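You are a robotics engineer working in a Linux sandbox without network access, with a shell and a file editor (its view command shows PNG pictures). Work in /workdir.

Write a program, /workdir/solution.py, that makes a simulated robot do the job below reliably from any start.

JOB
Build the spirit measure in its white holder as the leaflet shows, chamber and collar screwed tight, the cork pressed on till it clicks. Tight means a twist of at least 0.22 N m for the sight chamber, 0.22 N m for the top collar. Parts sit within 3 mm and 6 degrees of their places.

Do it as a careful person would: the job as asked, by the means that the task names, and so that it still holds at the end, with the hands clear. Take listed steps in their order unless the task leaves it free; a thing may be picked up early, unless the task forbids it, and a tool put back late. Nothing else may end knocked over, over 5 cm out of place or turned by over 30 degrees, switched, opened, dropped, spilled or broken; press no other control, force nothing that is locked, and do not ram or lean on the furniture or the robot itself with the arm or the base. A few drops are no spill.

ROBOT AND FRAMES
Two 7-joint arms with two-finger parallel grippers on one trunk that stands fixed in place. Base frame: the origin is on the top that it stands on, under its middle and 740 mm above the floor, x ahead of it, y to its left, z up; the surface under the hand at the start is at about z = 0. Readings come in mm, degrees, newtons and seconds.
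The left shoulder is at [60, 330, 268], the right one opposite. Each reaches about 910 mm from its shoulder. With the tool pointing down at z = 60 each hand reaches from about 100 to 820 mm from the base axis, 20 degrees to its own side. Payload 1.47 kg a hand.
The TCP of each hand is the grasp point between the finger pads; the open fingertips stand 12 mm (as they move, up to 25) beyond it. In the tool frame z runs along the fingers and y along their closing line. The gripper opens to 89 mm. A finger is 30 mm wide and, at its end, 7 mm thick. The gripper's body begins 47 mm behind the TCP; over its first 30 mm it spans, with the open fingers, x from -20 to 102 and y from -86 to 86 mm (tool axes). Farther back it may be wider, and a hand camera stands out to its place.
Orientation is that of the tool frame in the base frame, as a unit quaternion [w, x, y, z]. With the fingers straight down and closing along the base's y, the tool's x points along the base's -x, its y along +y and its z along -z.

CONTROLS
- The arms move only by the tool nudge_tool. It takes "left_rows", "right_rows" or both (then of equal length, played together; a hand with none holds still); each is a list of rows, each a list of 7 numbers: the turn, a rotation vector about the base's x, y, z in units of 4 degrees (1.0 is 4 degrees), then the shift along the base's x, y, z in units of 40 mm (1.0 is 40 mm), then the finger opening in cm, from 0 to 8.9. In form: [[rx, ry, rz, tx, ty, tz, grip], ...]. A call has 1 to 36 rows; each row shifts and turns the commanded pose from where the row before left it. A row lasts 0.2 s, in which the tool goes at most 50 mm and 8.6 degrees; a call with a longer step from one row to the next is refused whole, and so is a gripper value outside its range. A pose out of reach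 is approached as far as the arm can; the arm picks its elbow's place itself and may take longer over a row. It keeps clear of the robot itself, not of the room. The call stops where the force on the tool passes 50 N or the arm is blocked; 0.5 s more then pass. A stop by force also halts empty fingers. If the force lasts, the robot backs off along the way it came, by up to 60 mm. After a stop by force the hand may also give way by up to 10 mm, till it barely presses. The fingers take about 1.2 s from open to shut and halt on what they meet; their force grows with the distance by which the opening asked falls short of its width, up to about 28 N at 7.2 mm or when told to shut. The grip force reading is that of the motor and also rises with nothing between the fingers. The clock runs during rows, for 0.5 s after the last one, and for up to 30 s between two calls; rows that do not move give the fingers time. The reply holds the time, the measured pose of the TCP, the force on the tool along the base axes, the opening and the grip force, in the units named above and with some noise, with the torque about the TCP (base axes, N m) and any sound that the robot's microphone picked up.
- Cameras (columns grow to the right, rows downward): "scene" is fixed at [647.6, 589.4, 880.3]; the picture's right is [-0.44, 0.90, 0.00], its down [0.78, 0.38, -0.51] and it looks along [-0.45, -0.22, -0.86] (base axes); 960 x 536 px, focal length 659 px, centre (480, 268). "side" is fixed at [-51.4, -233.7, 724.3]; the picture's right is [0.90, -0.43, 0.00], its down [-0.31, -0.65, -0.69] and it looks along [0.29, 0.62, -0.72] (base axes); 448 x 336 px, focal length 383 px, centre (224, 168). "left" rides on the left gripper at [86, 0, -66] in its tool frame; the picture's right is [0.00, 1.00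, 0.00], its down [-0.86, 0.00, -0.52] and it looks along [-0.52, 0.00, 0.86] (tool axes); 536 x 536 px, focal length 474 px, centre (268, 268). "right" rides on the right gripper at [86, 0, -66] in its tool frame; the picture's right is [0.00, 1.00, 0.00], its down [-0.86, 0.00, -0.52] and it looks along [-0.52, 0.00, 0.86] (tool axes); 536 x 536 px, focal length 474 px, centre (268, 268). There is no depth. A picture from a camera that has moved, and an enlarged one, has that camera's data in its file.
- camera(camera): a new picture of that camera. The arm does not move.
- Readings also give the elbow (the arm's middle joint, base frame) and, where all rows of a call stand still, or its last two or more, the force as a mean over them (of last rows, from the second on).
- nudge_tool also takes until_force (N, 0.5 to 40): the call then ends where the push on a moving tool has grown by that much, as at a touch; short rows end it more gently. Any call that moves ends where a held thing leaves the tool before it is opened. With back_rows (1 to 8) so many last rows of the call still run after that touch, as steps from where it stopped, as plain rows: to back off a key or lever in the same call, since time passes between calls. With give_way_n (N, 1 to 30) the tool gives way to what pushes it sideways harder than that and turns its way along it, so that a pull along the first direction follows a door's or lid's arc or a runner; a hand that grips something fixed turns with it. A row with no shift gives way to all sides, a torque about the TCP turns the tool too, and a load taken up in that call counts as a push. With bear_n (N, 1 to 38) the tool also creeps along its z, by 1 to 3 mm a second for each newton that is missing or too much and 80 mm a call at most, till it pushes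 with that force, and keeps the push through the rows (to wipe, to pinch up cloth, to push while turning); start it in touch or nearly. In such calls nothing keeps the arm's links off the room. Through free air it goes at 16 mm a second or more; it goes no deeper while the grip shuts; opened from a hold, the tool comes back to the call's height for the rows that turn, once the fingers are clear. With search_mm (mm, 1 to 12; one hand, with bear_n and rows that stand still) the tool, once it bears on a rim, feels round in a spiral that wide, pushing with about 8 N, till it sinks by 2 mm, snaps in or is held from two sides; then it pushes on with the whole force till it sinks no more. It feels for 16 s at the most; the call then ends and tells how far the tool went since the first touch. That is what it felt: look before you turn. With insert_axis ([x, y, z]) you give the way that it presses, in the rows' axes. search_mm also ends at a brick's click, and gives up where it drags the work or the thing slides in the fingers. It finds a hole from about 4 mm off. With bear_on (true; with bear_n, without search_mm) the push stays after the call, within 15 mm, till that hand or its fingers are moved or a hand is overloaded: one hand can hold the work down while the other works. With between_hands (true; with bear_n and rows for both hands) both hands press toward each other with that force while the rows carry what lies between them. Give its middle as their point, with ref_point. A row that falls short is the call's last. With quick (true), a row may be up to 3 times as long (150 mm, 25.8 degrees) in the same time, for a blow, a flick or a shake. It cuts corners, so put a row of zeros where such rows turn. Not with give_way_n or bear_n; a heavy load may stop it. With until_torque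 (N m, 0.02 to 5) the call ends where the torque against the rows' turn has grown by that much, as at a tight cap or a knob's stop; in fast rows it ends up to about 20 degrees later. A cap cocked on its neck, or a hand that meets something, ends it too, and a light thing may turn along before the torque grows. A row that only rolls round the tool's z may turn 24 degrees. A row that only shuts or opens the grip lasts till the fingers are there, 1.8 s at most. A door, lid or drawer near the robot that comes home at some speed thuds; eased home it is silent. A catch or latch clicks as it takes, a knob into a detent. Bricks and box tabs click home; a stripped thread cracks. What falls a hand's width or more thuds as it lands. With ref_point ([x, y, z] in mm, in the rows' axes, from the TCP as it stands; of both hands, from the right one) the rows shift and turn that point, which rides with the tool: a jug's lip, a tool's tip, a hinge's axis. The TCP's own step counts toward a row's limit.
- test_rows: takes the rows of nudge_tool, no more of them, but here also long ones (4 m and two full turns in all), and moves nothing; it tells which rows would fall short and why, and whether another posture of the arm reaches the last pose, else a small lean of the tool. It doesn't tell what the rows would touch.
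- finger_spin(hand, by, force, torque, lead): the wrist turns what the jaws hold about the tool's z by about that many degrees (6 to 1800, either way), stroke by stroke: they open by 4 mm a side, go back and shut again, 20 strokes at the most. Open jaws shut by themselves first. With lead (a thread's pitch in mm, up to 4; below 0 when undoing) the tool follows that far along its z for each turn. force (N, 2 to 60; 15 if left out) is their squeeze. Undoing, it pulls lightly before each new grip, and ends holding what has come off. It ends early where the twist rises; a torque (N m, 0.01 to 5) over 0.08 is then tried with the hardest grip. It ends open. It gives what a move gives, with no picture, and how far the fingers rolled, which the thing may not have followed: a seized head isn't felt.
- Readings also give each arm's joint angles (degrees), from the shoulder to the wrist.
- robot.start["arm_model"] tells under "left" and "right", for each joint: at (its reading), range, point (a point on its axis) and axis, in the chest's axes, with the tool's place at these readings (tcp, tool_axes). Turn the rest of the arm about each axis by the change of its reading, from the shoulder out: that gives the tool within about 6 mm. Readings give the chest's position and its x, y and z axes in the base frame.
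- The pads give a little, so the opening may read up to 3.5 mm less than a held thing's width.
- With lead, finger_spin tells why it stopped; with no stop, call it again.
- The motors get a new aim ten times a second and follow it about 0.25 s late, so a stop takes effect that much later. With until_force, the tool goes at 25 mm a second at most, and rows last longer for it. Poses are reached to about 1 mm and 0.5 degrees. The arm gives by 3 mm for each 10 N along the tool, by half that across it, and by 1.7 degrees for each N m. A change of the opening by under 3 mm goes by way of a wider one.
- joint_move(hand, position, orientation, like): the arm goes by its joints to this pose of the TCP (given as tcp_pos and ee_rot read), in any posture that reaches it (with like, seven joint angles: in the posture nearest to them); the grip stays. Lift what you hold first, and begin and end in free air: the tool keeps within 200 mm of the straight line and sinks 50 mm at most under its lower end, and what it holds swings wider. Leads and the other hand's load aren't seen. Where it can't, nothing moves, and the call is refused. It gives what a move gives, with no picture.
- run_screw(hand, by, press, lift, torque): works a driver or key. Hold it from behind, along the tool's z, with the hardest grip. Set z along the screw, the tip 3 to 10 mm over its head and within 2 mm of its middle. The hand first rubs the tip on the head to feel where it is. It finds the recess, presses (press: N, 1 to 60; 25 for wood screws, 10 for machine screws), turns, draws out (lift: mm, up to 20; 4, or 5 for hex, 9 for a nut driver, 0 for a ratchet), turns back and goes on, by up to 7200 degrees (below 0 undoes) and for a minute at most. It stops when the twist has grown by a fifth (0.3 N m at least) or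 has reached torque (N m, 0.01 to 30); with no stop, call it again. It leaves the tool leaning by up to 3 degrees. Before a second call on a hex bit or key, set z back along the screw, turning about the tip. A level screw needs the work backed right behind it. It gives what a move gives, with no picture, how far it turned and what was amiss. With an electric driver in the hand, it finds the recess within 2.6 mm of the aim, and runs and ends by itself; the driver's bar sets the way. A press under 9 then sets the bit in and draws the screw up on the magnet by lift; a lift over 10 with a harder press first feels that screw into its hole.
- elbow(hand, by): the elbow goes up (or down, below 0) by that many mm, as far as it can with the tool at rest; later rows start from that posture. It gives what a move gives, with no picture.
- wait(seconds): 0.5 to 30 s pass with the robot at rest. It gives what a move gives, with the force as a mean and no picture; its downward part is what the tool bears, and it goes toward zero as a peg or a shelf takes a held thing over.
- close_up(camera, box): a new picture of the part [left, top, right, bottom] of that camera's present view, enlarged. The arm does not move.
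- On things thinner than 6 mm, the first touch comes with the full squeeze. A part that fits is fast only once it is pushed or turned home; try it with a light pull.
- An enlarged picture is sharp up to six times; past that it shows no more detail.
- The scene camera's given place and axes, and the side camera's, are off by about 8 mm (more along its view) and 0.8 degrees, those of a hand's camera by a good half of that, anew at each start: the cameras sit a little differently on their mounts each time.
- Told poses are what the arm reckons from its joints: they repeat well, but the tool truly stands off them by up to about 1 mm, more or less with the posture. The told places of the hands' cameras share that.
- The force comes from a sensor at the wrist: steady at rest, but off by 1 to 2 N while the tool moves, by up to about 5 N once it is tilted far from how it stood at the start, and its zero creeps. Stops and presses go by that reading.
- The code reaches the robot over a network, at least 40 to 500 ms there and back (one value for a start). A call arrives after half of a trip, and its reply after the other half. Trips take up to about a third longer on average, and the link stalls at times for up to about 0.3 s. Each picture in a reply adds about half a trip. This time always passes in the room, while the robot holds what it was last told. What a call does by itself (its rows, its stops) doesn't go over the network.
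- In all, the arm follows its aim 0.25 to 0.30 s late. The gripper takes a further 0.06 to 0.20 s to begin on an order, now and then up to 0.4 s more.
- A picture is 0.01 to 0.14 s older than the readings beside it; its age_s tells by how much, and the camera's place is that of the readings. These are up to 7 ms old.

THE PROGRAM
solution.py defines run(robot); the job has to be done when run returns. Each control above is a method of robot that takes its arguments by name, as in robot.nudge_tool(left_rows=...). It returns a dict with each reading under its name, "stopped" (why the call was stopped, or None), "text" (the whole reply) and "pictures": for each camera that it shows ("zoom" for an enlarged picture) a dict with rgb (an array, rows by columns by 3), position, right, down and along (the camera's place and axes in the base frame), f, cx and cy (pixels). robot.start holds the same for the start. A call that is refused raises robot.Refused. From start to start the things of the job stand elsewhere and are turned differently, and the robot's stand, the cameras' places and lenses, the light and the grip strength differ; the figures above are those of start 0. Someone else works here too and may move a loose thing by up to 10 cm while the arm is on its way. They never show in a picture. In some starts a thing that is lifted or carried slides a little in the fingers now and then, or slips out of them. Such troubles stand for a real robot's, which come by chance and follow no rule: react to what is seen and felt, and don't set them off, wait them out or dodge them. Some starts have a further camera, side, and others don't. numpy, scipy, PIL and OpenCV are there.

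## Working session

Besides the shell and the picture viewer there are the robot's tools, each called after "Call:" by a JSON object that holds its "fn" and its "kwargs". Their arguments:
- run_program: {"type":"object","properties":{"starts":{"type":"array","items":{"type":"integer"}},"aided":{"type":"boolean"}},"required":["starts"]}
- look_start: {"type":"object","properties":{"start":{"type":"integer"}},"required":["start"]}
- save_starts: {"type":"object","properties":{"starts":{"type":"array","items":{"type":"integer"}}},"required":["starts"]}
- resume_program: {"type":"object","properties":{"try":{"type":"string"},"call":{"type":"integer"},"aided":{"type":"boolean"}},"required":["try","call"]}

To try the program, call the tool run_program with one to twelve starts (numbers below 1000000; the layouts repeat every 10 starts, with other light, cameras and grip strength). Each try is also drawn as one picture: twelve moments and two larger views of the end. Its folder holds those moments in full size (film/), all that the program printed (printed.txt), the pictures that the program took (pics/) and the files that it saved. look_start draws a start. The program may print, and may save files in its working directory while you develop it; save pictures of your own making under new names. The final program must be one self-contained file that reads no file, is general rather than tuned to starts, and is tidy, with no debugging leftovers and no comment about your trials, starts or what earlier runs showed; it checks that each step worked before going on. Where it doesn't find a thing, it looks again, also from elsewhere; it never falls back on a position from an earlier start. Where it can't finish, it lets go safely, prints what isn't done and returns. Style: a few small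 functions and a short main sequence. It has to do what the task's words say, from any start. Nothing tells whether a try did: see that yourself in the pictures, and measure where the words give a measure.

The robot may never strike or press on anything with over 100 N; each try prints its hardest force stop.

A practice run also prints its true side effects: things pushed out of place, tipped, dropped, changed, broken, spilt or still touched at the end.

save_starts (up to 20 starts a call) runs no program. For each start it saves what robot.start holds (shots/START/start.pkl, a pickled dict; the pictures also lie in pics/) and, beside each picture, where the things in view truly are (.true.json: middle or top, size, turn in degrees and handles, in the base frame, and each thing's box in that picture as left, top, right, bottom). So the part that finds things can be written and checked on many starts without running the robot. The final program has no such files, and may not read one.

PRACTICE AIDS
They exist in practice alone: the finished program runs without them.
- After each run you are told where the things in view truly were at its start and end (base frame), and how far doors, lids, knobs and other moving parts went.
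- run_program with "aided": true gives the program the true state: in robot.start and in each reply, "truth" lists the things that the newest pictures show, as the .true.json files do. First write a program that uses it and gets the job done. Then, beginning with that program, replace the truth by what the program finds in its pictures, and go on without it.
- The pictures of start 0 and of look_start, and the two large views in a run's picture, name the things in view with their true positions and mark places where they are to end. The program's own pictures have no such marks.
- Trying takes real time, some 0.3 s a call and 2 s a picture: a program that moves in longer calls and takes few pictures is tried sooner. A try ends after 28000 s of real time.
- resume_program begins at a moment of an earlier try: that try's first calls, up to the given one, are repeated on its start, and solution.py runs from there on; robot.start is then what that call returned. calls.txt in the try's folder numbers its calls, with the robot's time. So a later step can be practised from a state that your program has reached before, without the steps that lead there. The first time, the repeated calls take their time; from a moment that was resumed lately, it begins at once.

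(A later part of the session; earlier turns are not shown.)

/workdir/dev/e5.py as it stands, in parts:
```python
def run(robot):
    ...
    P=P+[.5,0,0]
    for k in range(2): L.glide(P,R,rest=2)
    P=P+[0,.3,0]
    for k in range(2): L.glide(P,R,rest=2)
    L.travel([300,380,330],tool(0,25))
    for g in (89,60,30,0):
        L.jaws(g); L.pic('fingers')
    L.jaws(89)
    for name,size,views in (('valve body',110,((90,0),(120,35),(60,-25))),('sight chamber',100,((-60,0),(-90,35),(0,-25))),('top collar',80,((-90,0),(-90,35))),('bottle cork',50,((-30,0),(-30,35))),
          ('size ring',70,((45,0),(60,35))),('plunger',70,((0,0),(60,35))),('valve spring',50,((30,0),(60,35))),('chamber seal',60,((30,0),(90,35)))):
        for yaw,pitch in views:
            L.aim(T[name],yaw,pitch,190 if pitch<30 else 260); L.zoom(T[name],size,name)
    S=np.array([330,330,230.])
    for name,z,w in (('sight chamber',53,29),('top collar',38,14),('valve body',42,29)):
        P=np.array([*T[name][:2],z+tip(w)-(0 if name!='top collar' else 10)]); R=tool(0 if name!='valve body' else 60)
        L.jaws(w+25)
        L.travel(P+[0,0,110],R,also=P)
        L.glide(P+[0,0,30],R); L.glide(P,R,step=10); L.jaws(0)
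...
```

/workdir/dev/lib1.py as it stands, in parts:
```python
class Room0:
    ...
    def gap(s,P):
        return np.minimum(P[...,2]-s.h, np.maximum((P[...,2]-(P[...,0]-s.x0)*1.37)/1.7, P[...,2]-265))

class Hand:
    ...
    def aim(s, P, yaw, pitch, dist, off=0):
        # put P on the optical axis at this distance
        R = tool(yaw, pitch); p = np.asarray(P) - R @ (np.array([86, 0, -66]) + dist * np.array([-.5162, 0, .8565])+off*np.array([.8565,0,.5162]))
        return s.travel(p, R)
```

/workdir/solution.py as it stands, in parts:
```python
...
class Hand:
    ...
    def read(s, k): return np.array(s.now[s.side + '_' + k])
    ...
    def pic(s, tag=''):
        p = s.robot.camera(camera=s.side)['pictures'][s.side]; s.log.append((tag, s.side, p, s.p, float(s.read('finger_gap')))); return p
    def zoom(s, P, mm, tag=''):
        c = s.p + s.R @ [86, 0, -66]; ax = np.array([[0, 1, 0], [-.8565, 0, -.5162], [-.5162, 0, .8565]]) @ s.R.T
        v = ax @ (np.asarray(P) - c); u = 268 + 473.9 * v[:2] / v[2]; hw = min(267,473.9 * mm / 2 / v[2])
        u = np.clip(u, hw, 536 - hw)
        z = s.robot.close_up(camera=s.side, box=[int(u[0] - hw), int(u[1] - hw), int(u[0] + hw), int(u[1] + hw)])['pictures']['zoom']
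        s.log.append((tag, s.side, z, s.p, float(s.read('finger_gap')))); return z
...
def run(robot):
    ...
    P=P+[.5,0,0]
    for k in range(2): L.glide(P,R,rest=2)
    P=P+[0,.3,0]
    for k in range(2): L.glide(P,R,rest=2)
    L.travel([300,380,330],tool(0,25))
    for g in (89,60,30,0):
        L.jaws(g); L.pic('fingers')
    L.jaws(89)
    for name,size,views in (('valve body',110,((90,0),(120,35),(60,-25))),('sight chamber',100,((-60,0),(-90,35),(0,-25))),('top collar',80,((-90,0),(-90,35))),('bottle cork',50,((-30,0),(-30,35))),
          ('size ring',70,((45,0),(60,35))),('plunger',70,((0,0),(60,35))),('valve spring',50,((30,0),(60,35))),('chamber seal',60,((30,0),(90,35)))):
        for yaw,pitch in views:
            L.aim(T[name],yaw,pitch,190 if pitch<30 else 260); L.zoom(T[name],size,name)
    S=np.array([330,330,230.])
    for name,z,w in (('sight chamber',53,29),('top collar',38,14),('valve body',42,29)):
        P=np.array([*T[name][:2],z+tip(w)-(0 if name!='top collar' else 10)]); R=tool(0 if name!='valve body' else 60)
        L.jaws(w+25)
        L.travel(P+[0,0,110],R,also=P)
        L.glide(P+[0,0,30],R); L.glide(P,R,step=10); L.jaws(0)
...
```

```bash
cd /workdir; mkdir -p src; cat > src/a_head.py <<'EOF'
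"""Builds the spirit measure in its holder with the left arm and its hand camera. Lengths in mm, angles in degrees."""
from itertools import product

import cv2
import numpy as np
from scipy import ndimage
from scipy.spatial import cKDTree
from scipy.spatial.transform import Rotation as Rot

UP = np.array([0., 0, 1])
norm = np.linalg.norm


class Trouble(Exception):
    """A step did not go as it should."""


def unit(v):
    return v / np.maximum(norm(v, axis=-1, keepdims=True), 1e-9)


def turn(axis, deg):
    """Rotation matrices about a coordinate axis (0, 1 or 2), for one angle or an array of them."""
    a = np.radians(np.asarray(deg, float))
    i, j = (axis + 1) % 3, (axis + 2) % 3
    M = np.zeros(a.shape + (3, 3))
    M[..., axis, axis] = 1
    M[..., i, i] = M[..., j, j] = np.cos(a)
    M[..., j, i], M[..., i, j] = np.sin(a), -np.sin(a)
    return M


def spin(vector):
    return Rot.from_rotvec(vector, degrees=True).as_matrix()


def heading(v):
    return np.degrees(np.arctan2(v[1], v[0]))


def lean(R):
    """The angle between a frame's z and the vertical."""
    return np.degrees(np.arccos(np.clip(R[..., 2, 2], -1, 1)))


def grid(*axes):
    return np.stack(np.meshgrid(*axes, indexing='ij'), -1).reshape(-1, len(axes)).astype(float)


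def short(have, want):
    """A cost that grows from 0 to 1 as a margin shrinks from what is wanted to nothing."""
    return np.maximum(0, 1 - have / want) ** 2

EOF
cat > src/b_shapes.py <<'EOF'

# ---------------------------------------------------------------- the things of the job

class Shape:
    """A solid made of an outline of (radius, height) turned about z, and of boxes between two corners."""

    def __init__(self, outline=(), boxes=(), bands=(), clear=False):
        self.outline, self.boxes, self.clear = np.reshape(outline, (-1, 2)), np.sort(np.reshape(boxes, (-1, 2, 3)), 1), clear
        self.circles = np.vstack([self.outline, np.reshape(bands, (-1, 2))])
        self.section = np.zeros((300, 100), np.uint8)
        if len(outline):
            cv2.fillPoly(self.section, [np.round((self.outline + [0, 2]) * 4).astype(np.int32)], 1)
            self.section = cv2.erode(self.section, np.ones((3, 3)))
        self.rims = self.edges(np.array([300., 0, 0]), 2)[0]
        P = grid(*(np.arange(a + .6, b, 2.1) for a, b in zip(self.rims.min(0), self.rims.max(0))))
        self.cloud = P[self.inside(P)]
        self.middle, self.height = self.cloud.mean(0), self.rims[:, 2].max()
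        self.size = 2 * norm(self.rims - self.middle, axis=1).max()

    def inside(self, P):
        r, z = np.minimum(np.hypot(P[..., 0], P[..., 1]) * 4 + .5, 99), np.clip(P[..., 2] * 4 + 8.5, 0, 299)
        hit = self.section[z.astype(int), r.astype(int)] > 0
        for low, high in self.boxes:
            hit |= np.all((P > low + .2) & (P < high - .2), -1)
        return hit

    def edges(self, eye, pace):
        """Points on the rims, creases and side contours as seen from eye, and the edges' directions there."""
        P, T, lines = [], [], []
        for r, z in self.circles[self.circles[:, 0] > 0]:
            ring = turn(2, np.linspace(0, 360, int(6.3 * r / pace) + 3, endpoint=False))
            P.append(r * ring[..., 0] + z * UP)
            T.append(ring[..., 1])
        for (r, z), (r2, z2) in zip(self.outline[:-1], self.outline[1:]):
            if z2 - z > 2.5 and r > 0:
                aside = np.degrees(np.arccos(np.clip((r + (r2 - r) / (z2 - z) * (eye[2] - z)) / norm(eye[:2]), -1, 1)))
                lines += [(r * u + z * UP, r2 * u + z2 * UP) for u in turn(2, heading(eye) + aside * np.array([1, -1]))[..., 0]]
        for box, axis, i, j in product(self.boxes, range(3), (0, 1), (0, 1)):
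            lines.append([box[np.roll([k, i, j], axis), [0, 1, 2]] for k in (0, 1)])
        for a, b in lines:
            n = int(norm(b - a) / pace) + 1
            P.append(a + (np.arange(n)[:, None] + .5) / n * (b - a))
            T.append(np.tile(unit(b - a), (n, 1)))
        return np.vstack(P), np.vstack(T)


class Thing:
    """A shape at a pose. A part is gripped between the heights in hold, and ends with its foot at the height seat."""

    def __init__(self, name, shape, colour=None, width=0., hold=(0, 0), squeeze=8., seat=0., R=np.eye(3), p=None):
        self.name, self.shape, self.colour, self.R, self.p = name, shape, colour, R, p
        self.width, self.hold, self.squeeze, self.seat = width, hold, squeeze, seat

    def world(self, P):
        return P @ self.R.T + self.p

    def local(self, P):
        return (P - self.p) @ self.R

    @property
    def middle(self):
        return self.world(self.shape.middle)


def washer(outer, inner, height, bevel):
    return Shape([(inner + bevel, 0), (outer - .4, 0), (outer, .4), (outer, height - .4), (outer - .4, height),
                  (inner + bevel, height), (inner, height - bevel), (inner, bevel)])


def make_holder():
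    half = [[(5.1, 13, 6), (29.8, 33.8, 18.9)], [(-29.8, 13, 6), (-5.1, 33.8, 18.9)],
            [(13.1, 5.1, 6), (29.8, 13, 18.9)], [(-11.5, 49.5, 0), (11.5, 71.7, 3.2)]]
    whole = [[(-39.5, -49.5, 0), (39.5, 49.5, 6)], [(-29.8, -13, 6), (-13.1, 13, 18.9)]]
    return Thing('holder', Shape(boxes=np.vstack([whole, half, np.multiply(half, [1, -1, 1])])), 'white')


def make_parts():
    """The parts in the leaflet's order."""
    body = Shape([(0, 0), (11, 0), (12, 1), (12, 14), (10.8, 14), (10.8, 27), (19, 30), (19, 40), (14.4, 40), (14.4, 58.4),
                  (12.8, 60), (9.8, 60), (8.6, 58.8), (8.6, 45), (0, 45)],
                 [[(-3.2, -38.8, 0), (3.2, 38.8, 7.2)], [(0, -3.2, 0), (31.8, 3.2, 7.2)]])
    spring = Shape([(5.7, 0), (7.5, 0), (7.5, 26), (5.7, 26)])
    plunger = Shape([(0, 0), (3, 0), (4, 1.2), (4, 20), (9, 20), (9, 31.2), (2.9, 33), (2.9, 48.5), (1.8, 50), (0, 50)])
    chamber = Shape([(15.1, 0), (19.1, 0), (19.1, 50), (14.4, 50), (14.4, 66.4), (12.8, 68), (10.5, 68), (10.5, 46), (15.1, 46)],
                    bands=[(19.2, 2), (19.2, 3.6), (19.2, 45), (19.2, 46.6)], clear=True)
    collar = Shape([(15.5, 0), (20, 0), (20, 19), (19, 20), (7, 20), (7, 52), (5.5, 54), (0, 54), (0, 16), (15.5, 16)])
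    cork = Shape([(7.5, 0), (13, 0), (10.85, 26), (7.5, 26)])
    seal = washer(19.6, 15.05, 6, .8)
    return [Thing('valve body', body, 'grey', 28.8, (40, 60), 8, 6),
            Thing('spring', spring, 'grey', 15.5, (15, 26), 4, 51),
            Thing('plunger', plunger, 'white', 18, (20, 31), 4, 57),
            Thing('lower seal', seal, 'red', 39.2, (-.5, 6), 3, 46),
            Thing('sight chamber', chamber, 'grey', 38.2, (28, 50), 8, 52),
            Thing('upper seal', seal, 'red', 39.2, (-.5, 6), 3, 102),
            Thing('top collar', collar, 'black', 40, (1.5, 19), 8, 108),
            Thing('size ring', washer(22, 7.6, 11, 1), 'blue', 44, (0, 11), 6, 128),
            Thing('cork', cork, 'brown', 25.3, (1.5, 26), 8, 139)]

EOF
cat > src/c_arm.py <<'EOF'

# ---------------------------------------------------------------- the arm

def tool(yaw, pitch=0):
    """Tool axes, fingers down; the camera looks towards yaw, and a positive pitch lowers its side."""
    return turn(2, yaw) @ turn(1, 180 - np.asarray(pitch, float))


def tip(gap):
    """How far the fingertips stand beyond the TCP at this opening."""
    return np.sqrt(55 ** 2 - (gap / 2 - 9) ** 2) - 30


def retreat(R):
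    """The way out of a grasp: up, and back along a leaning tool."""
    return unit(UP - R[:, 2])


def gripper(gap):
    """Spheres (x, y, z, radius) in the tool frame that cover the gripper at this opening."""
    y, z = gap / 2, tip(gap)
    half = [(x, y + 3.5, z - d, 3.5) for x in (-11.5, -4, 4, 11.5) for d in (3.5, 11, 20, 34)]
    half += [(0, y + 6, z - 15, 7.5), (0, y + 6, z - 28, 7.5), (0, y + 11, z - 46, 13), (0, 42 + .39 * gap, -46 - .25 * gap, 13),
             (0, 24, -75, 30), (0, 15, -110, 37), (-42, 6, -90, 17), (-42, 6, -112, 17)]
    middle = [(87, 0, -80, 20), (55, 0, -105, 12), (0, 0, -150, 45), (0, 0, -200, 45), (0, 0, -247, 48)]
    return np.vstack([half, np.multiply(half, [1, -1, 1, 1]), middle])


class Arm:
    """Kinematics of one arm, from the model that the robot gives."""

    def __init__(self, start, side):
        model = start['arm_model'][side]
        self.range = np.array(model['range'])
        R, t, points, axes = np.eye(3), np.array(start['chest position'], float), [], []
        for p, a, at in zip(np.array(model['point']), unit(np.array(model['axis'])), model['at']):
            points.append(R @ p + t)
            axes.append(R @ a)
            R, t = R @ spin(-a * at), t + R @ (p - spin(-a * at) @ p)
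        self.shoulder, self.upper, self.fore = points[1], points[3] - points[1], points[5] - points[3]
        self.hand, self.axes = R @ model['tcp'] + t - points[5], np.round(R @ np.array(model['tool_axes']).T)
        self.sign = np.round(np.sum(axes, axis=1))

    def frames(self, q):
        """Shoulder axis, elbow, wrist, TCP and tool axes for joint angles q."""
        Rs = [np.eye(3)]
        for i in range(7):
            Rs.append(Rs[-1] @ turn(2 - i % 2, q[..., i] * self.sign[i]))
        elbow = self.shoulder + Rs[3] @ self.upper
        wrist = elbow + Rs[4] @ self.fore
        return Rs[1][..., 1], elbow, wrist, wrist + Rs[6] @ self.hand, Rs[7] @ self.axes

    def postures(self, p, R):
        """Joint angles that give this tool pose with the wrist unflipped, for each step of the last joint."""
        def slant(v):
            return np.degrees(np.arctan2(v[..., 0], v[..., 2]))
        q7, found = np.arange(-171., 172, 2), []
        R6 = R @ self.axes.T @ turn(2, -q7)
        d = p - R6 @ self.hand - self.shoulder
        a, b, span, d = norm(self.upper), norm(self.fore), norm(d, axis=1), unit(d)
        with np.errstate(invalid='ignore', divide='ignore'):
            q4 = np.degrees(np.arccos((span ** 2 - a * a - b * b) / (2 * a * b))) + slant(self.upper) - slant(self.fore)
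            bend = q4 - slant(self.upper + turn(1, q4) @ self.fore)
            along = np.sum(d * R6[..., 1], 1, keepdims=True)
            across = unit(R6[..., 1] - along * d)
            c = -along / np.tan(np.radians(bend))[:, None] / np.sqrt(1 - along ** 2)
            for side, k in product((1, -1), (1, -1)):
                e = c * across + side * np.sqrt(1 - c * c) * np.cross(d, across)
                R4 = np.stack([e, np.cross(d, e), d], -1) @ turn(1, bend)
                S, W = R4 @ turn(1, -q4), R4.transpose(0, 2, 1) @ R6
                q123 = np.degrees([np.arctan2(k * S[:, 1, 2], k * S[:, 0, 2]), k * np.arccos(S[:, 2, 2]),
                                   np.arctan2(k * S[:, 2, 1], -k * S[:, 2, 0])])
                q56 = np.degrees([np.arctan2(-W[:, 0, 1], W[:, 1, 1]), np.arctan2(-W[:, 2, 0], W[:, 2, 2])])
                found.append(np.vstack([q123, q4, q56, q7]).T * self.sign)
            q = np.vstack(found)
            return q[np.all((q > self.range[:, 0]) & (q < self.range[:, 1]), 1) & np.all(np.abs(q[:, [2, 4]]) < 100, 1)]

    def own_gap(self, q):
        """Room to spare between the hand and the arm's own column and shoulder."""
        side, _, wrist, p, R = self.frames(q)
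        spots = np.array([[0, 0, 0], [0, 55, -60], [0, -55, -60], [86, 0, -66], [0, 0, -110], [0, 0, -170], [0, 0, -247]])
        P = np.concatenate([p[:, None] + spots @ R.transpose(0, 2, 1), wrist[:, None]], 1) - self.shoulder
        column = norm(P * [1, 1, 0] + np.maximum(P, 0) * UP, axis=2)
        bulge = norm(P + 80 * side[:, None], axis=2) + 10
        return (np.minimum(column, bulge) - [100, 80, 80, 98, 130, 130, 130, 145]).min(1)

    def strain(self, q):
        """How awkward postures are: near a joint's end or the arm's own body, or with the elbow low or far aside."""
        room = np.minimum(q - self.range[:, 0], self.range[:, 1] - q)
        return (4 * short(room, np.array([25, 25, 25, 15, 20, 20, 25])).sum(1) + 4 * short(self.own_gap(q), 30)
                + short(self.frames(q)[1][:, 2] - 420, 100) + (q[:, [2, 4]] ** 2).sum(1) / 70 ** 2)

EOF
cat > src/e_hand.py <<'EOF'

class Hand:
    """One arm's moves. While the hand holds a part, that part's pose follows the tool."""

    def __init__(self, robot, side, room):
        self.robot, self.side, self.room, self.arm = robot, side, room, Arm(robot.start, side)
        self.held, self.grip, self.barred = None, 89., []
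        self.note(robot.start)
        self.aim = self.p, self.R

    def note(self, reply):
        def reading(name):
            return np.array(reply[f'{self.side}_{name}'], float)
        p, R = reading('tcp_pos'), Rot.from_quat(np.roll(reading('ee_rot'), -1)).as_matrix()
        if self.held:
            self.held.p, self.held.R = p + R @ self.R.T @ (self.held.p - self.p), R @ self.R.T @ self.held.R
        self.p, self.R, self.q, self.gap = p, R, reading('joint angles'), float(reading('finger_gap'))
        self.force, self.torque = reading('contact_force'), reading('ft_torque')
        return reply

    def call(self, control, **args):
        return self.note(getattr(self.robot, control)(**args))

    def rows(self, p, R, pace):
        shift, roll = p - self.aim[0], Rot.from_matrix(R @ self.aim[1].T).as_rotvec(degrees=True)
        n = int(np.clip(np.ceil(max(norm(shift) / pace, norm(roll) / 6)), 1, 36))
        return {self.side + '_rows': [[*(roll / n / 4).tolist(), *(shift / n / 40).tolist(), self.grip / 10]] * n}

    def glide(self, p, R=None, pace=25., **options):
        """Moves in a straight line by pace mm a row; tells whether it got there without a stop."""
        R = self.aim[1] if R is None else R
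        reply = self.call('nudge_tool', **self.rows(p, R, pace), **options)
        arrived = not reply['stopped'] and norm(self.p - p) < 4
        self.aim = (p, R) if arrived and not options.get('bear_n') else (self.p, self.R)
        return arrived

    def reaches(self, p, R):
        return 'short' not in self.robot.test_rows(**self.rows(p, R, 25))['text']

    def jaws(self, opening):
        if opening != self.grip:
            self.grip = float(np.clip(opening, 0, 89))
            self.glide(self.aim[0])

    def spare(self, q):
        """The least distance from the room of the forearm, the gripper and what it holds, for each posture."""
        _, elbow, wrist, p, R = self.arm.frames(q)
        S = gripper(self.gap)
        if self.held:
            rims = self.held.shape.rims
            S = np.vstack([S, np.pad((self.held.world(rims[::len(rims) // 60 + 1]) - self.p) @ self.R, ((0, 0), (0, 1)))])
        links = np.stack([wrist, (2 * wrist + elbow) / 3, (wrist + 2 * elbow) / 3, elbow], 1)
        P = np.concatenate([p[:, None] + S[:, :3] @ R.transpose(0, 2, 1), links], 1)
        gaps = self.room.gap(P, self.held) - np.r_[S[:, 3], 70, 55, 60, 70]
        return np.minimum(gaps.min(1), self.arm.own_gap(q) + 25)

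    def raised(self, q, by):
        p, R = self.arm.frames(q)[3:]
        high = self.arm.postures(p + by * retreat(R), R)
        return high[np.argmin(self.arm.strain(high) + np.abs(high - q).sum(1) / 30)] if by and len(high) else q

    def route(self, goal):
        """Postures to pass on the way to goal, no higher than the room demands."""
        want = np.minimum(self.spare(np.array([self.q, goal])) - 2, 18)
        need = np.minimum(18, np.minimum(want[0] + np.arange(60), want[1] + np.arange(60)[::-1]))
        for a, b in sorted(product((0, 40, 90, 150, 230), repeat=2), key=sum):
            stops = np.array([self.q, self.raised(self.q, a), self.raised(goal, b), goal])
            path = np.vstack([np.linspace(u, v, n) for u, v, n in zip(stops, stops[1:], (10, 40, 10))])
            if np.all(self.spare(path) >= np.r_[[want[0]] * 10, need[:40] * 0 + np.minimum(need[:40], need[20:]), [want[1]] * 10]):
                return [stop for stop, go in zip(stops[1:], (a, True, b)) if go]
        raise Trouble('no clear way for the arm')

    def travel(self, goal, p, R):
        """Goes by the joints to the tool pose p, R in the posture goal."""
        for stop in self.route(goal):
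            legs = int(np.max(np.abs(stop - self.q) / [50, 40, 50, 40, 50, 50, 120])) + 1
            for q in np.linspace(self.q, stop, legs + 1)[1:]:
                pose = (p, R) if np.allclose(q, goal) else self.arm.frames(q)[3:]
                try:
                    reply = self.call('joint_move', hand=self.side, position=pose[0].tolist(), like=q.tolist(),
                                      orientation=np.roll(Rot.from_matrix(pose[1]).as_quat(), 1).tolist())
                except self.robot.Refused as why:
                    raise Trouble(f'the arm would not go: {why}')
                self.aim = (self.p, self.R) if reply['stopped'] else pose
                if reply['stopped']:
                    raise Trouble(f"the arm was stopped: {reply['stopped']}")

    def rank(self, poses, costs, rise=0., gap=None, target=None):
        """Sorts tool poses, to be entered from rise mm away, by cost, room and ease; gives (index, posture to enter from)."""
        S, ranked = gripper(gap or self.gap), []
        P = np.array([[p + k * rise * retreat(R) + S[:, :3] @ R.T for k in (0, .12, .3, .6, 1)] for p, R in poses])
        room = (self.room.gap(P, target, table=False) - S[:, 3]).min((1, 2))
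        room = np.minimum(room, (P[..., 2] - S[:, 3] + 10 * (S[:, 3] < 8)).min((1, 2)))
        for i in np.flatnonzero(room > 1):
            p, R = poses[i]
            low, high = self.arm.postures(p, R), self.arm.postures(p + rise * retreat(R), R)
            low, high = (q[self.arm.own_gap(q) > 0] for q in (low, high))
            if len(low) and len(high):
                cost = (self.arm.strain(low) + np.abs(high[:, None] - low).sum(2) / 80).min(1)
                cost += self.arm.strain(high) + np.abs(high - self.q).sum(1) / 400 + costs[i] + 8 * short(room[i], 14)
                ranked.append((cost.min(), i, high[cost.argmin()]))
        return [entry[1:] for entry in sorted(ranked, key=lambda entry: entry[0])]

    def go(self, poses, costs=None, rise=0., gap=None, target=None):
        """Travels to rise mm above the best of these tool poses that the arm can enter; gives its index."""
        costs = np.zeros(len(poses)) if costs is None else costs
        for i, q in self.rank(poses, costs, rise, gap, target)[:8]:
            p, R = poses[i]
            try:
                self.travel(q, p + rise * retreat(R), R)
            except Trouble:
                continue
            if not rise or self.reaches(p, R):
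                return i
        raise Trouble('the arm cannot get there')

EOF
```

```text
(no output)
```

```bash
cd /workdir; python - <<'EOF'
s=open('src/e_hand.py').read()
a=s.index("        want = np.minimum(self.spare(np.array"); b=s.index("        raise Trouble('no clear way")
s=s[:a]+'''        for a, b in sorted(product((0, 40, 90, 150, 230), repeat=2), key=sum):
            stops = self.raised(self.q, a), self.raised(goal, b), goal
            if self.spare(np.linspace(*stops[:2], 40)).min() > 14:
                return [stop for stop, go in zip(stops, (a, True, b)) if go]
'''+s[b:]
open('src/e_hand.py','w').write(s)
EOF
cat > src/f_eye.py <<'EOF'

# ---------------------------------------------------------------- the hand camera

CAMERA_AT = np.array([86., 0, -66])
CAMERA_AXES = np.array([[0, 1, 0], [-.8566, 0, -.516], [-.516, 0, .8566]]).T


def sample(image, U):
    """Reads an image at the pixels U (rows by columns by 2)."""
    return cv2.remap(image, U.astype(np.float32), None, cv2.INTER_LINEAR, borderMode=cv2.BORDER_REPLICATE)


def unhidden(P, eye, solids):
    """Which points can be seen from eye past these solids."""
    rays = P[:, None] + unit(eye - P)[:, None] * np.r_[.5:8:.5, 8:100:1.5][:, None]
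    seen = np.ones(len(P), bool)
    for solid in solids:
        near = seen & (norm(np.cross(solid.middle - P, unit(eye - P)), axis=1) < solid.shape.size / 2)
        if not solid.shape.clear:
            seen[near] = ~solid.shape.inside(solid.local(rays[near])).any(1)
    return seen


class View:
    """A picture of the hand camera. Its mount is that camera's shift and turn from the told place."""

    def __init__(self, picture, hand, mount):
        self.rgb, self.f, self.centre = picture['rgb'], picture['f'], np.array([picture['cx'], picture['cy']]) - .5
        self.axes = Rot.from_matrix(np.transpose([picture['right'], picture['down'], picture['along']])).as_matrix()
        self.at, self.mount = hand.p + self.axes @ CAMERA_AXES.T @ CAMERA_AT, mount
        y, z = hand.gap / 2, tip(hand.gap)
        finger = [[(-15, y, z - 39), (15, y + 7.5, z)], [(-9, y + 3, z - 62), (9, y + 16, z - 12)]]
        self.fingers = [Thing('finger', Shape(boxes=np.multiply(finger, [1, k, 1])), R=hand.R, p=hand.p) for k in (1, -1)]
        self.shades = cv2.GaussianBlur(np.log(self.rgb.astype(np.float32) + 25), (0, 0), 1.1)
        self.slopes = [cv2.Sobel(self.shades, -1, *order, scale=1 / 8) for order in ((1, 0), (0, 1))]

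    @property
    def eye(self):
        return self.at + self.axes @ self.mount[:3]

    def project(self, P, change=np.zeros(6)):
        v = ((P - self.at) @ self.axes - self.mount[:3] - change[:3]) @ spin(self.mount[3:] + change[3:])
        return v[..., :2] / np.maximum(v[..., 2:], 1) * self.f + self.centre

    def shows(self, U):
        return np.all((U > 2) & (U < np.array(self.rgb.shape[1::-1]) - 3), -1)

    def outline(self, things, others, pace):
        """The edge points of things that should show here, and the edges' normals in the picture."""
        edges = [thing.shape.edges(thing.local(self.eye), pace) for thing in things]
        P = np.vstack([thing.world(points) for thing, (points, _) in zip(things, edges)])
        T = np.vstack([tangents @ thing.R.T for thing, (_, tangents) in zip(things, edges)])
        U = self.project(P)
        along = self.project(P + T) - U
        keep = self.shows(U) & (norm(along, axis=1) > .3 * np.median(norm(along, axis=1)))
        keep[keep] = unhidden(P[keep], self.eye, [*things, *others, *self.fingers])
        return P[keep], unit(along[keep])[:, ::-1] * [1, -1]

    def crossings(self, U, N, reach):
        """Offsets and strengths of the clearest picture edges met along the normals N within reach pixels of U."""
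        steps = np.arange(-reach, reach + .1, .5)
        gx, gy = (sample(slope, U[:, None] + steps[:, None] * N[:, None]) for slope in self.slopes)
        nx, ny = N.T[..., None, None]
        e = np.maximum(((gx * nx + gy * ny) ** 2 - 2 * (gy * nx - gx * ny) ** 2).sum(2), 0) + 1e-9
        peaks = (e == ndimage.maximum_filter1d(e, 5)) * e / (e + .012 ** 2) * np.sqrt(e / ndimage.maximum_filter1d(e, 17))
        best = np.argsort(-peaks, 1)[:, :7]
        return steps[best], np.take_along_axis(peaks, best, 1)


def settle(J, offsets, strengths, spread, now, tries):
    """The change of parameters that lays most model points on picture edges, and how well each point then lies."""
    prior = 1 / np.maximum(spread, 1e-4) ** 2
    steps = np.random.default_rng(0).normal(size=(tries, len(spread))) * spread * (np.arange(tries) > 0)[:, None]
    for blur in np.geomspace(max(np.abs(offsets).max() / 6, 2.5), 1.3, 14):
        pull = strengths * np.exp(-.5 * ((offsets - (steps @ J.T)[..., None]) / blur) ** 2)
        weight = 1 / (pull.sum(2) + .15) / 9
        H = (J.T * (pull.sum(2) * weight)[:, None]) @ J + np.diag(prior)
        steps = np.linalg.solve(H, (((pull * offsets).sum(2) * weight) @ J - prior * now)[..., None])[..., 0]
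    lie = pull.max(2)
    best = np.argmax(lie.mean(1) - .004 * ((steps + now) ** 2 * prior).sum(1))
    return steps[best], lie[best]


def fit(things, views, spread, others=(), axes=np.eye(3), loose=np.zeros(6)):
    """Shifts and turns things as one till their edges lie on those in the views; gives the share that was matched.

    spread says how far they may be off along and about the given axes, loose the same of the camera's mount.
    """
    def moved(P, x):
        return (P - pivot) @ (axes @ spin(x[3:6]) @ axes.T).T + pivot + axes @ x[:3]
    spread, total, lie = np.r_[spread, loose], np.zeros(12), [0]
    for reach, tries in ((50, 40), (14, 1), (6, 1)):
        pivot, rows = things[0].world(np.mean(things[0].hold) * UP), []
        for view in views:
            P, N = view.outline(things, others, max(.7, max(thing.shape.size for thing in things) / 60))
            if len(P) > 20:
                U = view.project(P)
                J = np.transpose([np.sum((view.project(moved(P, x), x[6:]) - U) * N, 1) * 100 for x in np.eye(12) / 100])
                rows.append((J, *view.crossings(U, N, min(reach, 6 + int(2.5 * norm(J * spread, axis=1).max())))))
        if not rows:
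            return 0.
        x, lie = settle(*map(np.vstack, zip(*rows)), spread, total, tries)
        total += x
        views[0].mount += x[6:]
        for thing in things:
            thing.p, thing.R = moved(thing.p, x), axes @ spin(x[3:6]) @ axes.T @ thing.R
    return float(np.mean(lie))


class Eye:
    """Takes the hand camera's pictures."""

    def __init__(self, hand):
        self.hand, self.mount = hand, np.zeros(6)
        self.lens = hand.robot.start['pictures'][hand.side]

    def wide(self):
        return View(self.hand.call('camera', camera=self.hand.side)['pictures'][self.hand.side], self.hand, self.mount)

    def close(self, P, size):
        """A picture enlarged on what lies within size mm around P."""
        v = (P - self.hand.p - self.hand.R @ CAMERA_AT) @ self.hand.R @ CAMERA_AXES - self.mount[:3]
        half = np.clip(self.lens['f'] * size / 2 / v[2], 45, self.lens['cx'])
        middle = np.clip(self.lens['cx'] + self.lens['f'] * v[:2] / v[2], half, 2 * self.lens['cx'] - half)
        reply = self.hand.call('close_up', camera=self.hand.side, box=np.r_[middle - half, middle + half].astype(int).tolist())
        return View(reply['pictures']['zoom'], self.hand, self.mount)

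    def facing(self, P, R, distance):
        """The tool pose with axes R that has P straight ahead of the camera."""
        return P - R @ (CAMERA_AT + distance * CAMERA_AXES[:, 2]), R

EOF
cat > src/d_room.py <<'EOF'

class Room:
    """What the arm must keep clear of: the known things, the robot's mast, and whatever is not free table."""

    CORNER, CELL, CELLS = np.array([-200., -300]), 4., (230, 330)

    def __init__(self):
        self.things, self.inland, self.cache = [], np.full(self.CELLS, -50.), (None, None)

    def at(self, chart, P):
        """Reads a chart of the table at the places P."""
        return ndimage.map_coordinates(chart, np.moveaxis((P[..., :2] - self.CORNER) / self.CELL, -1, 0), order=1, mode='nearest')

    def gap(self, P, skip=None, table=True):
        """About how far the points P are from anything but the thing to skip."""
        z = P[..., 2]
        gap = np.maximum((z - 1.4 * self.at(self.inland, P)) / 1.72, z - 275)
        gap = np.minimum(gap, np.maximum(norm(P[..., :2], axis=-1) - np.where(z < 130, 85, 35), z - 900))
        clouds = [thing.world(thing.shape.cloud) for thing in self.things if thing is not skip and thing.p is not None]
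        if clouds:
            tree = cKDTree(np.vstack(clouds), balanced_tree=False)
            gap = np.minimum(gap, tree.query(P, eps=.1, distance_upper_bound=110)[0] - 1.5)
        return np.minimum(gap, z) if table else gap

EOF
cat > src/x_phys.py <<'EOF'
import pickle, time
np.set_printoptions(precision=2,suppress=True,linewidth=220)
LOG=[]
def draw(view,things,others,tag):
    im=(255*(view.rgb/255.)**.75).astype(np.uint8).copy()
    P,N=view.outline(things,others,1.2)
    for q in view.project(P): cv2.circle(im,tuple(np.round(q*16).astype(int)),12,(0,255,0),-1,cv2.LINE_AA,4)
    im=im[::-1,::-1,::-1].copy(); cv2.putText(im,tag,(3,14),0,.5,(0,255,255),1)
    draw.n+=1; cv2.imwrite(f'v{draw.n:03d}.jpg',im)
draw.n=0
_call=Hand.call
def call(self,control,**a):
    t=time.time()
    try: r=_call(self,control,**a)
    except self.robot.Refused as e: print('  REFUSED',control,a.get('like'),e); raise
    if control not in('camera','close_up'):
        extra=' | '.join(l for l in r['text'].split('\n') if l.split(':')[0] not in r or l.startswith('stopped') or l.startswith('sound'))
        print(f"  {r['t']:.1f} {control} {({k:v for k,v in a.items() if k not in('left_rows','right_rows','hand','position','orientation','like')})} p={self.p} lean={180-lean(self.R):.1f} yaw={heading(-self.R[:,0]):.0f} gap={self.gap} g={r[self.side+'_gripper_force']} F={self.force} T={self.torque}",('q=%s like %s'%(self.q.round(),np.round(a['like'])) if control=='joint_move' else ''),r['stopped'] or '',extra)
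    return r
Hand.call=call
def vfit(tag,things,views,spread,others=(),**k):
    p0=things[0].p.copy(); LOG.append((tag,[(t.name,t.p.copy(),t.R.copy()) for t in things],[(t.name,t.p.copy(),t.R.copy()) for t in others],[dict(rgb=v.rgb,f=v.f,centre=v.centre,axes=v.axes,at=v.at,mount=v.mount.copy(),fing=[(f.shape.boxes,f.R,f.p) for f in v.fingers]) for v in views],spread,k))
    m=fit(things,views,spread,others,**k); print(f'FIT {tag} v{draw.n+1} match {m:.2f} p={things[0].p} moved={things[0].p-p0} lean={lean(things[0].R):.1f} yaw={heading(things[0].R[:,0]):.1f}')
    for v in views: draw(v,things,others,f'{tag} {m:.2f}')
    return m
def grasp(part,R):
    z=tip(part.width); p=part.p-R@[9*np.clip(-3*R[2,0],-1,1),0,z-10]
    lowest=p[2]+R[2,2]*(z-4)-11*abs(R[2,0])-4
    return p+UP*(part.p[2]+part.hold[0]+1.5-lowest),R
def truth(hand):
    r=hand.call('camera',camera='scene'); print('TRUTH',[(t['name'],t['centre'],t['size'],t['tilt'],t['yaw']) for t in r['truth'] if t['name'] in NAMES.values()])
NAMES={'valve body':'valve body','spring':'valve spring','plunger':'plunger','lower seal':'chamber seal','upper seal':'chamber seal','sight chamber':'sight chamber','top collar':'top collar','size ring':'size ring','cork':'bottle cork'}
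def setup(robot):
    room=Room(); holder=make_holder(); parts=make_parts(); room.things=[holder]+parts
    X=Room.CORNER[0]+np.arange(Room.CELLS[0])*4.; room.inland=np.tile((X-420)[:,None],(1,Room.CELLS[1]))
    hand=Hand(robot,'left',room); eye=Eye(hand)
    T={'valve body':(95,573.3,0),'spring':(357,609,0),'plunger':(362,548,0),'lower seal':(214,597,18),'upper seal':(214,677,18),'sight chamber':(308,305,0),'top collar':(228,280,0),'size ring':(192,466,0),'cork':(336,214,0)}
    for p in parts: p.p=np.array(T[p.name],float)
    parts[0].R=turn(2,54); holder.p=np.array([305.,450,0])
    return room,holder,parts,hand,eye
def pick(hand,eye,part):
    while True:
        opts=list(product(range(0,360,15),(0,10,20,30,-10,-20,-30,-40,-50))); gap=part.width+18
        hand.jaws(gap)
        i=hand.go([grasp(part,tool(*o)) for o in opts],[0 if not p else 4+abs(p)/20 for _,p in opts],80,gap,part); R=tool(*opts[i]); print('GRASP',part.name,opts[i])
        others=[t for t in hand.room.things if t is not part]
        views=[eye.close(part.middle,part.shape.size+20)]; sp=[2,2,1,0,0,3*(len(part.shape.boxes)>0)]
        vfit(part.name+' hover',[part],views,sp,others)
        p,R=grasp(part,R); hand.glide(p+retreat(R)*(part.shape.height-part.hold[0]+6),R)
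        views.append(eye.close(part.middle,part.shape.size+14)); vfit(part.name+' low',[part],views,np.multiply(sp,.5),others)
        p,R=grasp(part,R); hand.glide(p,R,4,until_force=4)
        hand.jaws(part.width-part.squeeze); part.p=part.p-R[:,1]*((part.p-hand.p)@R[:,1]); hand.held=part
        hand.glide(p+UP*12,pace=5); hand.glide(hand.aim[0]+retreat(R)*60)
        inhand(hand,eye,part)
        if not opts[i][1]: return
        spot=np.array([340.,560,0]); place(hand,part,spot,range(0,360,15),40)
        inhand(hand,eye,part); hand.glide(*onto(hand,part,spot+UP*10)); hand.glide(hand.aim[0]-UP*10.5,pace=1,until_force=3)
        hand.held=None; hand.jaws(gap); hand.glide(hand.aim[0]+retreat(hand.R)*80)
def inhand(hand,eye,part):
    vfit(part.name+' held',[part],[eye.close(part.middle,part.shape.size+14)],[1.5,.4,1.5,.5,3,3*(len(part.shape.boxes)>0)],axes=hand.R)
    print('   in tool',(part.p-hand.p)@hand.R)
def onto(hand,part,foot,yaw=0):
    Q=turn(2,yaw)@Rot.align_vectors([UP],[part.R[:,2]])[0].as_matrix()
    return foot+Q@(hand.p-part.p),Q@hand.R
def place(hand,part,foot,yaws,rise):
    return hand.go([onto(hand,part,foot,y) for y in yaws],None,rise,target=part)
def over(hand,eye,holder,parts,k):
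    part=parts[k]; stack=parts[:k] or [holder]; top=max(t.p[2]+t.shape.height for t in stack); axis=stack[0].p*[1,1,0]
    yaws=[heading(holder.R[:,0])-heading(part.R[:,0])] if k==0 else range(0,360,15)
    place(hand,part,axis+UP*(top+8),yaws,32)
    inhand(hand,eye,part)
    vfit('stack',stack,[eye.close(axis+UP*(top-(25 if k else 8)),90 if k else 130)],[1,1,.5,0,0,.5],[part]+([holder] if k else []))
    axis=stack[0].p*[1,1,0]
    hand.glide(*onto(hand,part,axis+UP*(top+4),heading(holder.R[:,0])-heading(part.R[:,0]) if k==0 else 0))
    return axis,top
def down(hand,part,z,pace=1.,force=4):
    while part.p[2]-z>.7:
        d=min(part.p[2]-z,36*pace)
        if not hand.glide(hand.aim[0]-UP*d,pace=pace,until_force=force): break
    print('   foot at',part.p)
def leave(hand,eye,holder,parts,k,rise=70):
    part=parts[k]; hand.held=None; hand.jaws(part.width+18); hand.glide(hand.aim[0]+UP*rise)
    vfit(part.name+' placed',[part],[eye.close(part.middle,part.shape.size+25)],[1,1,2,2,2,2*(k==0)],[holder]+parts[:k])
def calibrate(hand,eye,holder):
    views=[]
    for yaws,pitch,d in (((60,75,90),0,200),((120,150,165),0,220),((-150,-120),0,200),((-60,-45),-20,260)):
        hand.go([eye.facing(holder.p+UP*10,tool(y,pitch),d) for y in yaws]); views.append(eye.close(holder.p+UP*10,160))
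    vfit('holder',[holder],views,[3,3,.5,0,0,2],loose=[3,3,3,.4,.4,.4]); vfit('holder',[holder],views,[1,1,.5,0,0,2],loose=[1,1,1,.2,.2,.2]); print('mount',eye.mount)
EOF
cat > src/y1.py <<'EOF'
def run(robot):
    room,holder,parts,hand,eye=setup(robot)
    try:
        right=Hand(robot,'right',room); right.go([(np.array([330.,-520,400]),tool(y)) for y in (90,120,150,180)]); hand.note(right.call('wait',seconds=.5))
        calibrate(hand,eye,holder)
        for k in range(4):
            part=parts[k]; pick(hand,eye,part); over(hand,eye,holder,parts,k)
            if k<3: down(hand,part,part.seat-(1.5 if k==0 else 0))
            else:
                for z in (64,58,52,47):
                    down(hand,part,z); draw(eye.close(part.middle,70),[part],parts[:k],'seal at %d'%z)
            leave(hand,eye,holder,parts,k)
        truth(hand)
        part=parts[4]; pick(hand,eye,part); over(hand,eye,holder,parts,4); down(hand,part,72,3); down(hand,part,50)
        draw(eye.close(part.middle,100),[part],parts[:4],'chamber down'); truth(hand)
    finally:
        pickle.dump(LOG,open('log.pkl','wb'))
EOF
cat src/[a-f]_*.py src/x_phys.py src/y1.py > solution.py; python - <<'EOF'
import pickle,time
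exec(open('/workdir/solution.py').read())
class Rb: start=pickle.load(open('/workdir/shots/1/start.pkl','rb'))
t=time.time(); room,holder,parts,hand,eye=setup(Rb); print(time.time()-t,[(len(p.shape.cloud),round(p.shape.size)) for p in room.things])
for part in parts:
    t=time.time(); opts=list(product(range(0,360,15),(0,10,20,30,-10,-20,-30,-40,-50)))
    r=hand.rank([grasp(part,tool(*o)) for o in opts],[0 if not p else 4+abs(p)/20 for _,p in opts],80,part.width+18,part)
    t1=time.time(); print(part.name,len(r),[opts[i] for i,q in r[:4]],r[0][1].round(),np.round(hand.route(r[0][1])),round(t1-t,2),round(time.time()-t1,2))
EOF
```

```text
0.05379939079284668 [(9198, 147), (4030, 96), (169, 30), (440, 52), (294, 40), (2760, 76), (294, 40), (1915, 71), (1493, 46), (730, 36)]
valve body 194 [(345, 0), (0, 0), (15, 0), (330, 0)] [-82. -42.   0. 166.   0.  56.  83.] [[-82. -42.   0. 166.   0.  56.  83.]] 0.87 0.01
spring 203 [(300, 0), (330, 0), (270, 0), (0, 0)] [-39.  -3.  -4. 139.  -0.  44.  77.] [[-39.  -3.  -4. 139.  -0.  44.  77.]] 0.77 0.01
plunger 203 [(315, 0), (285, 0), (345, 0), (255, 0)] [-37. -10.   1. 146.   0.  44.  99.] [[-37. -10.   1. 146.   0.  44.  99.]] 1.25 0.01
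lower seal 208 [(345, 0), (315, 0), (330, 0), (15, 0)] [-60. -23.  -0. 158.  -0.  45. 105.] [[-60. -23.  -0. 158.  -0.  45. 105.]] 1.13 0.01
sight chamber 192 [(270, 0), (255, 0), (285, 0), (240, 0)] [  5. -39.   1. 167.   1.  52.  95.] [[  5. -39.   1. 167.   1.  52.  95.]] 1.04 0.01
upper seal 216 [(345, 0), (315, 0), (15, 0), (330, 0)] [-66.  -8.  -0. 144.  -0.  43.  99.] [[-66.  -8.  -0. 144.  -0.  43.  99.]] 0.82 0.01
top collar 119 [(165, 20), (150, 20), (105, 30), (285, -30)] [ 16. -30.  -0. 164.   0.  66.   1.] [[ 16. -30.  -0. 164.   0.  66.   1.]] 1.05 0.01
size ring 156 [(225, 20), (240, 20), (210, 20), (255, 20)] [-47. -26.   1. 162.   0.  65.  -1.] [[-47. -26.   1. 162.   0.  65.  -1.]] 1.14 0.02
cork 183 [(240, 0), (270, 0), (255, 0), (210, 0)] [ 23. -22.  -0. 161.  -0.  42.  83.] [[ 23. -22.  -0. 161.  -0.  42.  83.]] 0.86 0.01
```

Call:
{"fn": "run_program", "kwargs": {"starts": [1], "aided": true}}

```text
start 1: the program crashed; ended at 13 s after 6 calls; force stops 0; side effects: none; picture: runs/008_start1/film.png
truly, at the start (base frame, mm): valve body middle [99.0, 578.0, 30.0], turned -36.0 degrees; valve spring middle [357.0, 609.0, 13.0], turned -84.0 degrees; plunger middle [362.0, 548.0, 25.0], turned 141.0 degrees; chamber seal middle [214.0, 677.0, 21.0], turned 0.0 degrees; chamber seal middle [214.0, 597.0, 21.0], turned 0.0 degrees; size ring middle [192.0, 466.0, 6.0], turned 9.0 degrees; sight chamber middle [308.0, 305.0, 34.0], turned -45.0 degrees; top collar middle [228.0, 280.0, 27.0], turned 27.0 degrees; bottle cork middle [336.0, 214.0, 13.0], turned -36.0 degrees; shaker leaflet middle [559.0, -130.0, 133.0], turned -90.0 degrees; shaker mat middle [255.0, 85.0, 3.0], turned -90.0 degrees; drying board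 middle [254.0, 637.0, 16.0], turned -90.0 degrees; small shaker middle [250.0, -103.0, 68.0], turned -90.0 degrees; linen organiser middle [152.0, 960.0, 18.0], turned -180.0 degrees; divider middle [380.0, 795.0, 34.0], turned 180.0 degrees; measure leaflet middle [522.0, 441.0, 133.0], turned -94.0 degrees
truly, at the end (base frame, mm): valve body middle [99.0, 578.0, 30.0], turned -36.0 degrees; valve spring middle [357.0, 609.0, 13.0], turned -84.0 degrees; plunger middle [362.0, 548.0, 25.0], turned 141.0 degrees; chamber seal middle [214.0, 677.0, 21.0], turned 0.0 degrees; chamber seal middle [214.0, 597.0, 21.0], turned 0.0 degrees; size ring middle [192.0, 466.0, 6.0], turned 9.0 degrees; sight chamber middle [308.0, 305.0, 34.0], turned -45.0 degrees; top collar middle [228.0, 280.0, 27.0], turned 27.0 degrees; bottle cork middle [336.0, 214.0, 13.0], turned -36.0 degrees; measure leaflet middle [522.0, 441.0, 133.0], turned -94.0 degrees; drying board middle [254.0, 637.0, 16.0], turned -90.0 degrees; shaker mat middle [255.0, 85.0, 3.0], turned -90.0 degrees; divider middle [380.0, 795.0, 34.0], turned 180.0 degrees; divider rest middle [380.0, 795.0, 10.0], turned 180.0 degrees; grip block middle [335.0, -330.0, 61.0], turned -90.0 degrees; mixing ball middle [335.0, -408.0, 26.0], turned 0.0 degrees
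  2.1 joint_move {} p=[ 516.5 -286.3  347.8] lean=0.8 yaw=-90 gap=88.8 g=0.0 F=[-0.6  0.   0.5] T=[ 0.   -0.04 -0.01] q=[ 10.  -4.  -4. 102.  -1.  82. -84.] like [  4.  -4.   2. 102.  -1.  82. -84.]  
  4.4 joint_move {} p=[ 329.5 -519.9  399.9] lean=0.2 yaw=180 gap=88.8 g=0.1 F=[-0.1 -0.2  0.3] T=[ 0.03 -0.02 -0.01] q=[-33. -27.  -2. 114.  -1.  93. -34.] like [-35. -27.  -0. 114.  -0.  93. -35.]  
  5.8 wait {'seconds': 0.5} p=[ 330.2 -519.9  399.9] lean=0.1 yaw=-180 gap=88.8 g=0.0 F=[-0.2  0.   0.1] T=[ 0.   -0.04  0.  ]   
  9.0 joint_move {} p=[251.2 609.5 191.1] lean=0.2 yaw=-135 gap=88.8 g=0.1 F=[-0.2  0.  -0.1] T=[-0.01 -0.03  0.  ] q=[-56. -23.   0. 146.   0.  57. -11.] like [-55. -23.  -0. 146.   0.  57. -11.]  
  12.2 joint_move {} p=[305.  432.9 115.2] lean=0.2 yaw=90 gap=88.8 g=0.2 F=[ 0.   0.1 -0.3] T=[-0.02  0.    0.  ] q=[ -22.  -32.   -1.  166.   -1.   46. -112.] like [ -23.  -32.    0.  166.    0.   46. -113.]  
Traceback (most recent call last):
  File "solution.py", line 604, in run
    calibrate(hand,eye,holder)
    ~~~~~~~~~^^^^^^^^^^^^^^^^^
  File "solution.py", line 598, in calibrate
    hand.go([eye.facing(holder.p+UP*10,tool(y,pitch),d) for y in yaws]); views.append(eye.close(holder.p+UP*10,160))
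                                                                                      ~~~~~~~~~^^^^^^^^^^^^^^^^^^^^
  File "solution.py", line 505, in close
    reply = self.hand.call('close_up', camera=self.hand.side, box=np.r_[middle - half, middle + half].astype(int).tolist())
  File "solution.py", line 525, in call
    try: r=_call(self,control,**a)
           ~~~~~^^^^^^^^^^^^^^^^^^
  File "solution.py", line 289, in call
    return self.note(getattr(self.robot, control)(**args))
           ~~~~~~~~~^^^^^^^^^^^^^^^^^^^^^^^^^^^^^^^^^^^^^^
  File "solution.py", line 281, in note
    p, R = reading('tcp_pos'), Rot.from_quat(np.roll(reading('ee_rot'), -1)).as_matrix()
           ~~~~~~~^^^^^^^^^^^
  File "solution.py", line 280, in reading
    return np.array(reply[f'{self.side}_{name}'], float)
                    ~~~~~^^^^^^^^^^^^^^^^^^^^^^^
KeyError: 'left_tcp_pos'
```

```bash
cd /workdir; python - <<'EOF'
s=open('src/f_eye.py').read()
s=s.replace("self.hand.call('camera', camera=self.hand.side)","self.hand.robot.camera(camera=self.hand.side)").replace("self.hand.call('close_up', camera=","self.hand.robot.close_up(camera=")
open('src/f_eye.py','w').write(s)
s=open('src/x_phys.py').read()
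s=s.replace("hand.call('camera',camera='scene')","hand.robot.camera(camera='scene')")
s+='''
_vi=View.__init__
def vi(self,picture,hand,mount):
    _vi(self,picture,hand,mount); print('   pic at',np.array(picture['position']),'minus tcp-derived',picture['position']-self.at,'rot',Rot.from_matrix(self.axes@CAMERA_AXES.T@hand.R.T).as_rotvec(degrees=True),'aim err',hand.p-hand.aim[0])
View.__init__=vi
'''
open('src/x_phys.py','w').write(s)
s=open('src/y1.py').read()
s=s.replace("        for k in range(4):","        for _ in range(3): hand.call('wait',seconds=.5); eye.close(holder.p,150)\n        for k in range(4):")
open('src/y1.py','w').write(s)
EOF
cat src/[a-f]_*.py src/x_phys.py src/y1.py > solution.py
```

```text
(no output)
```

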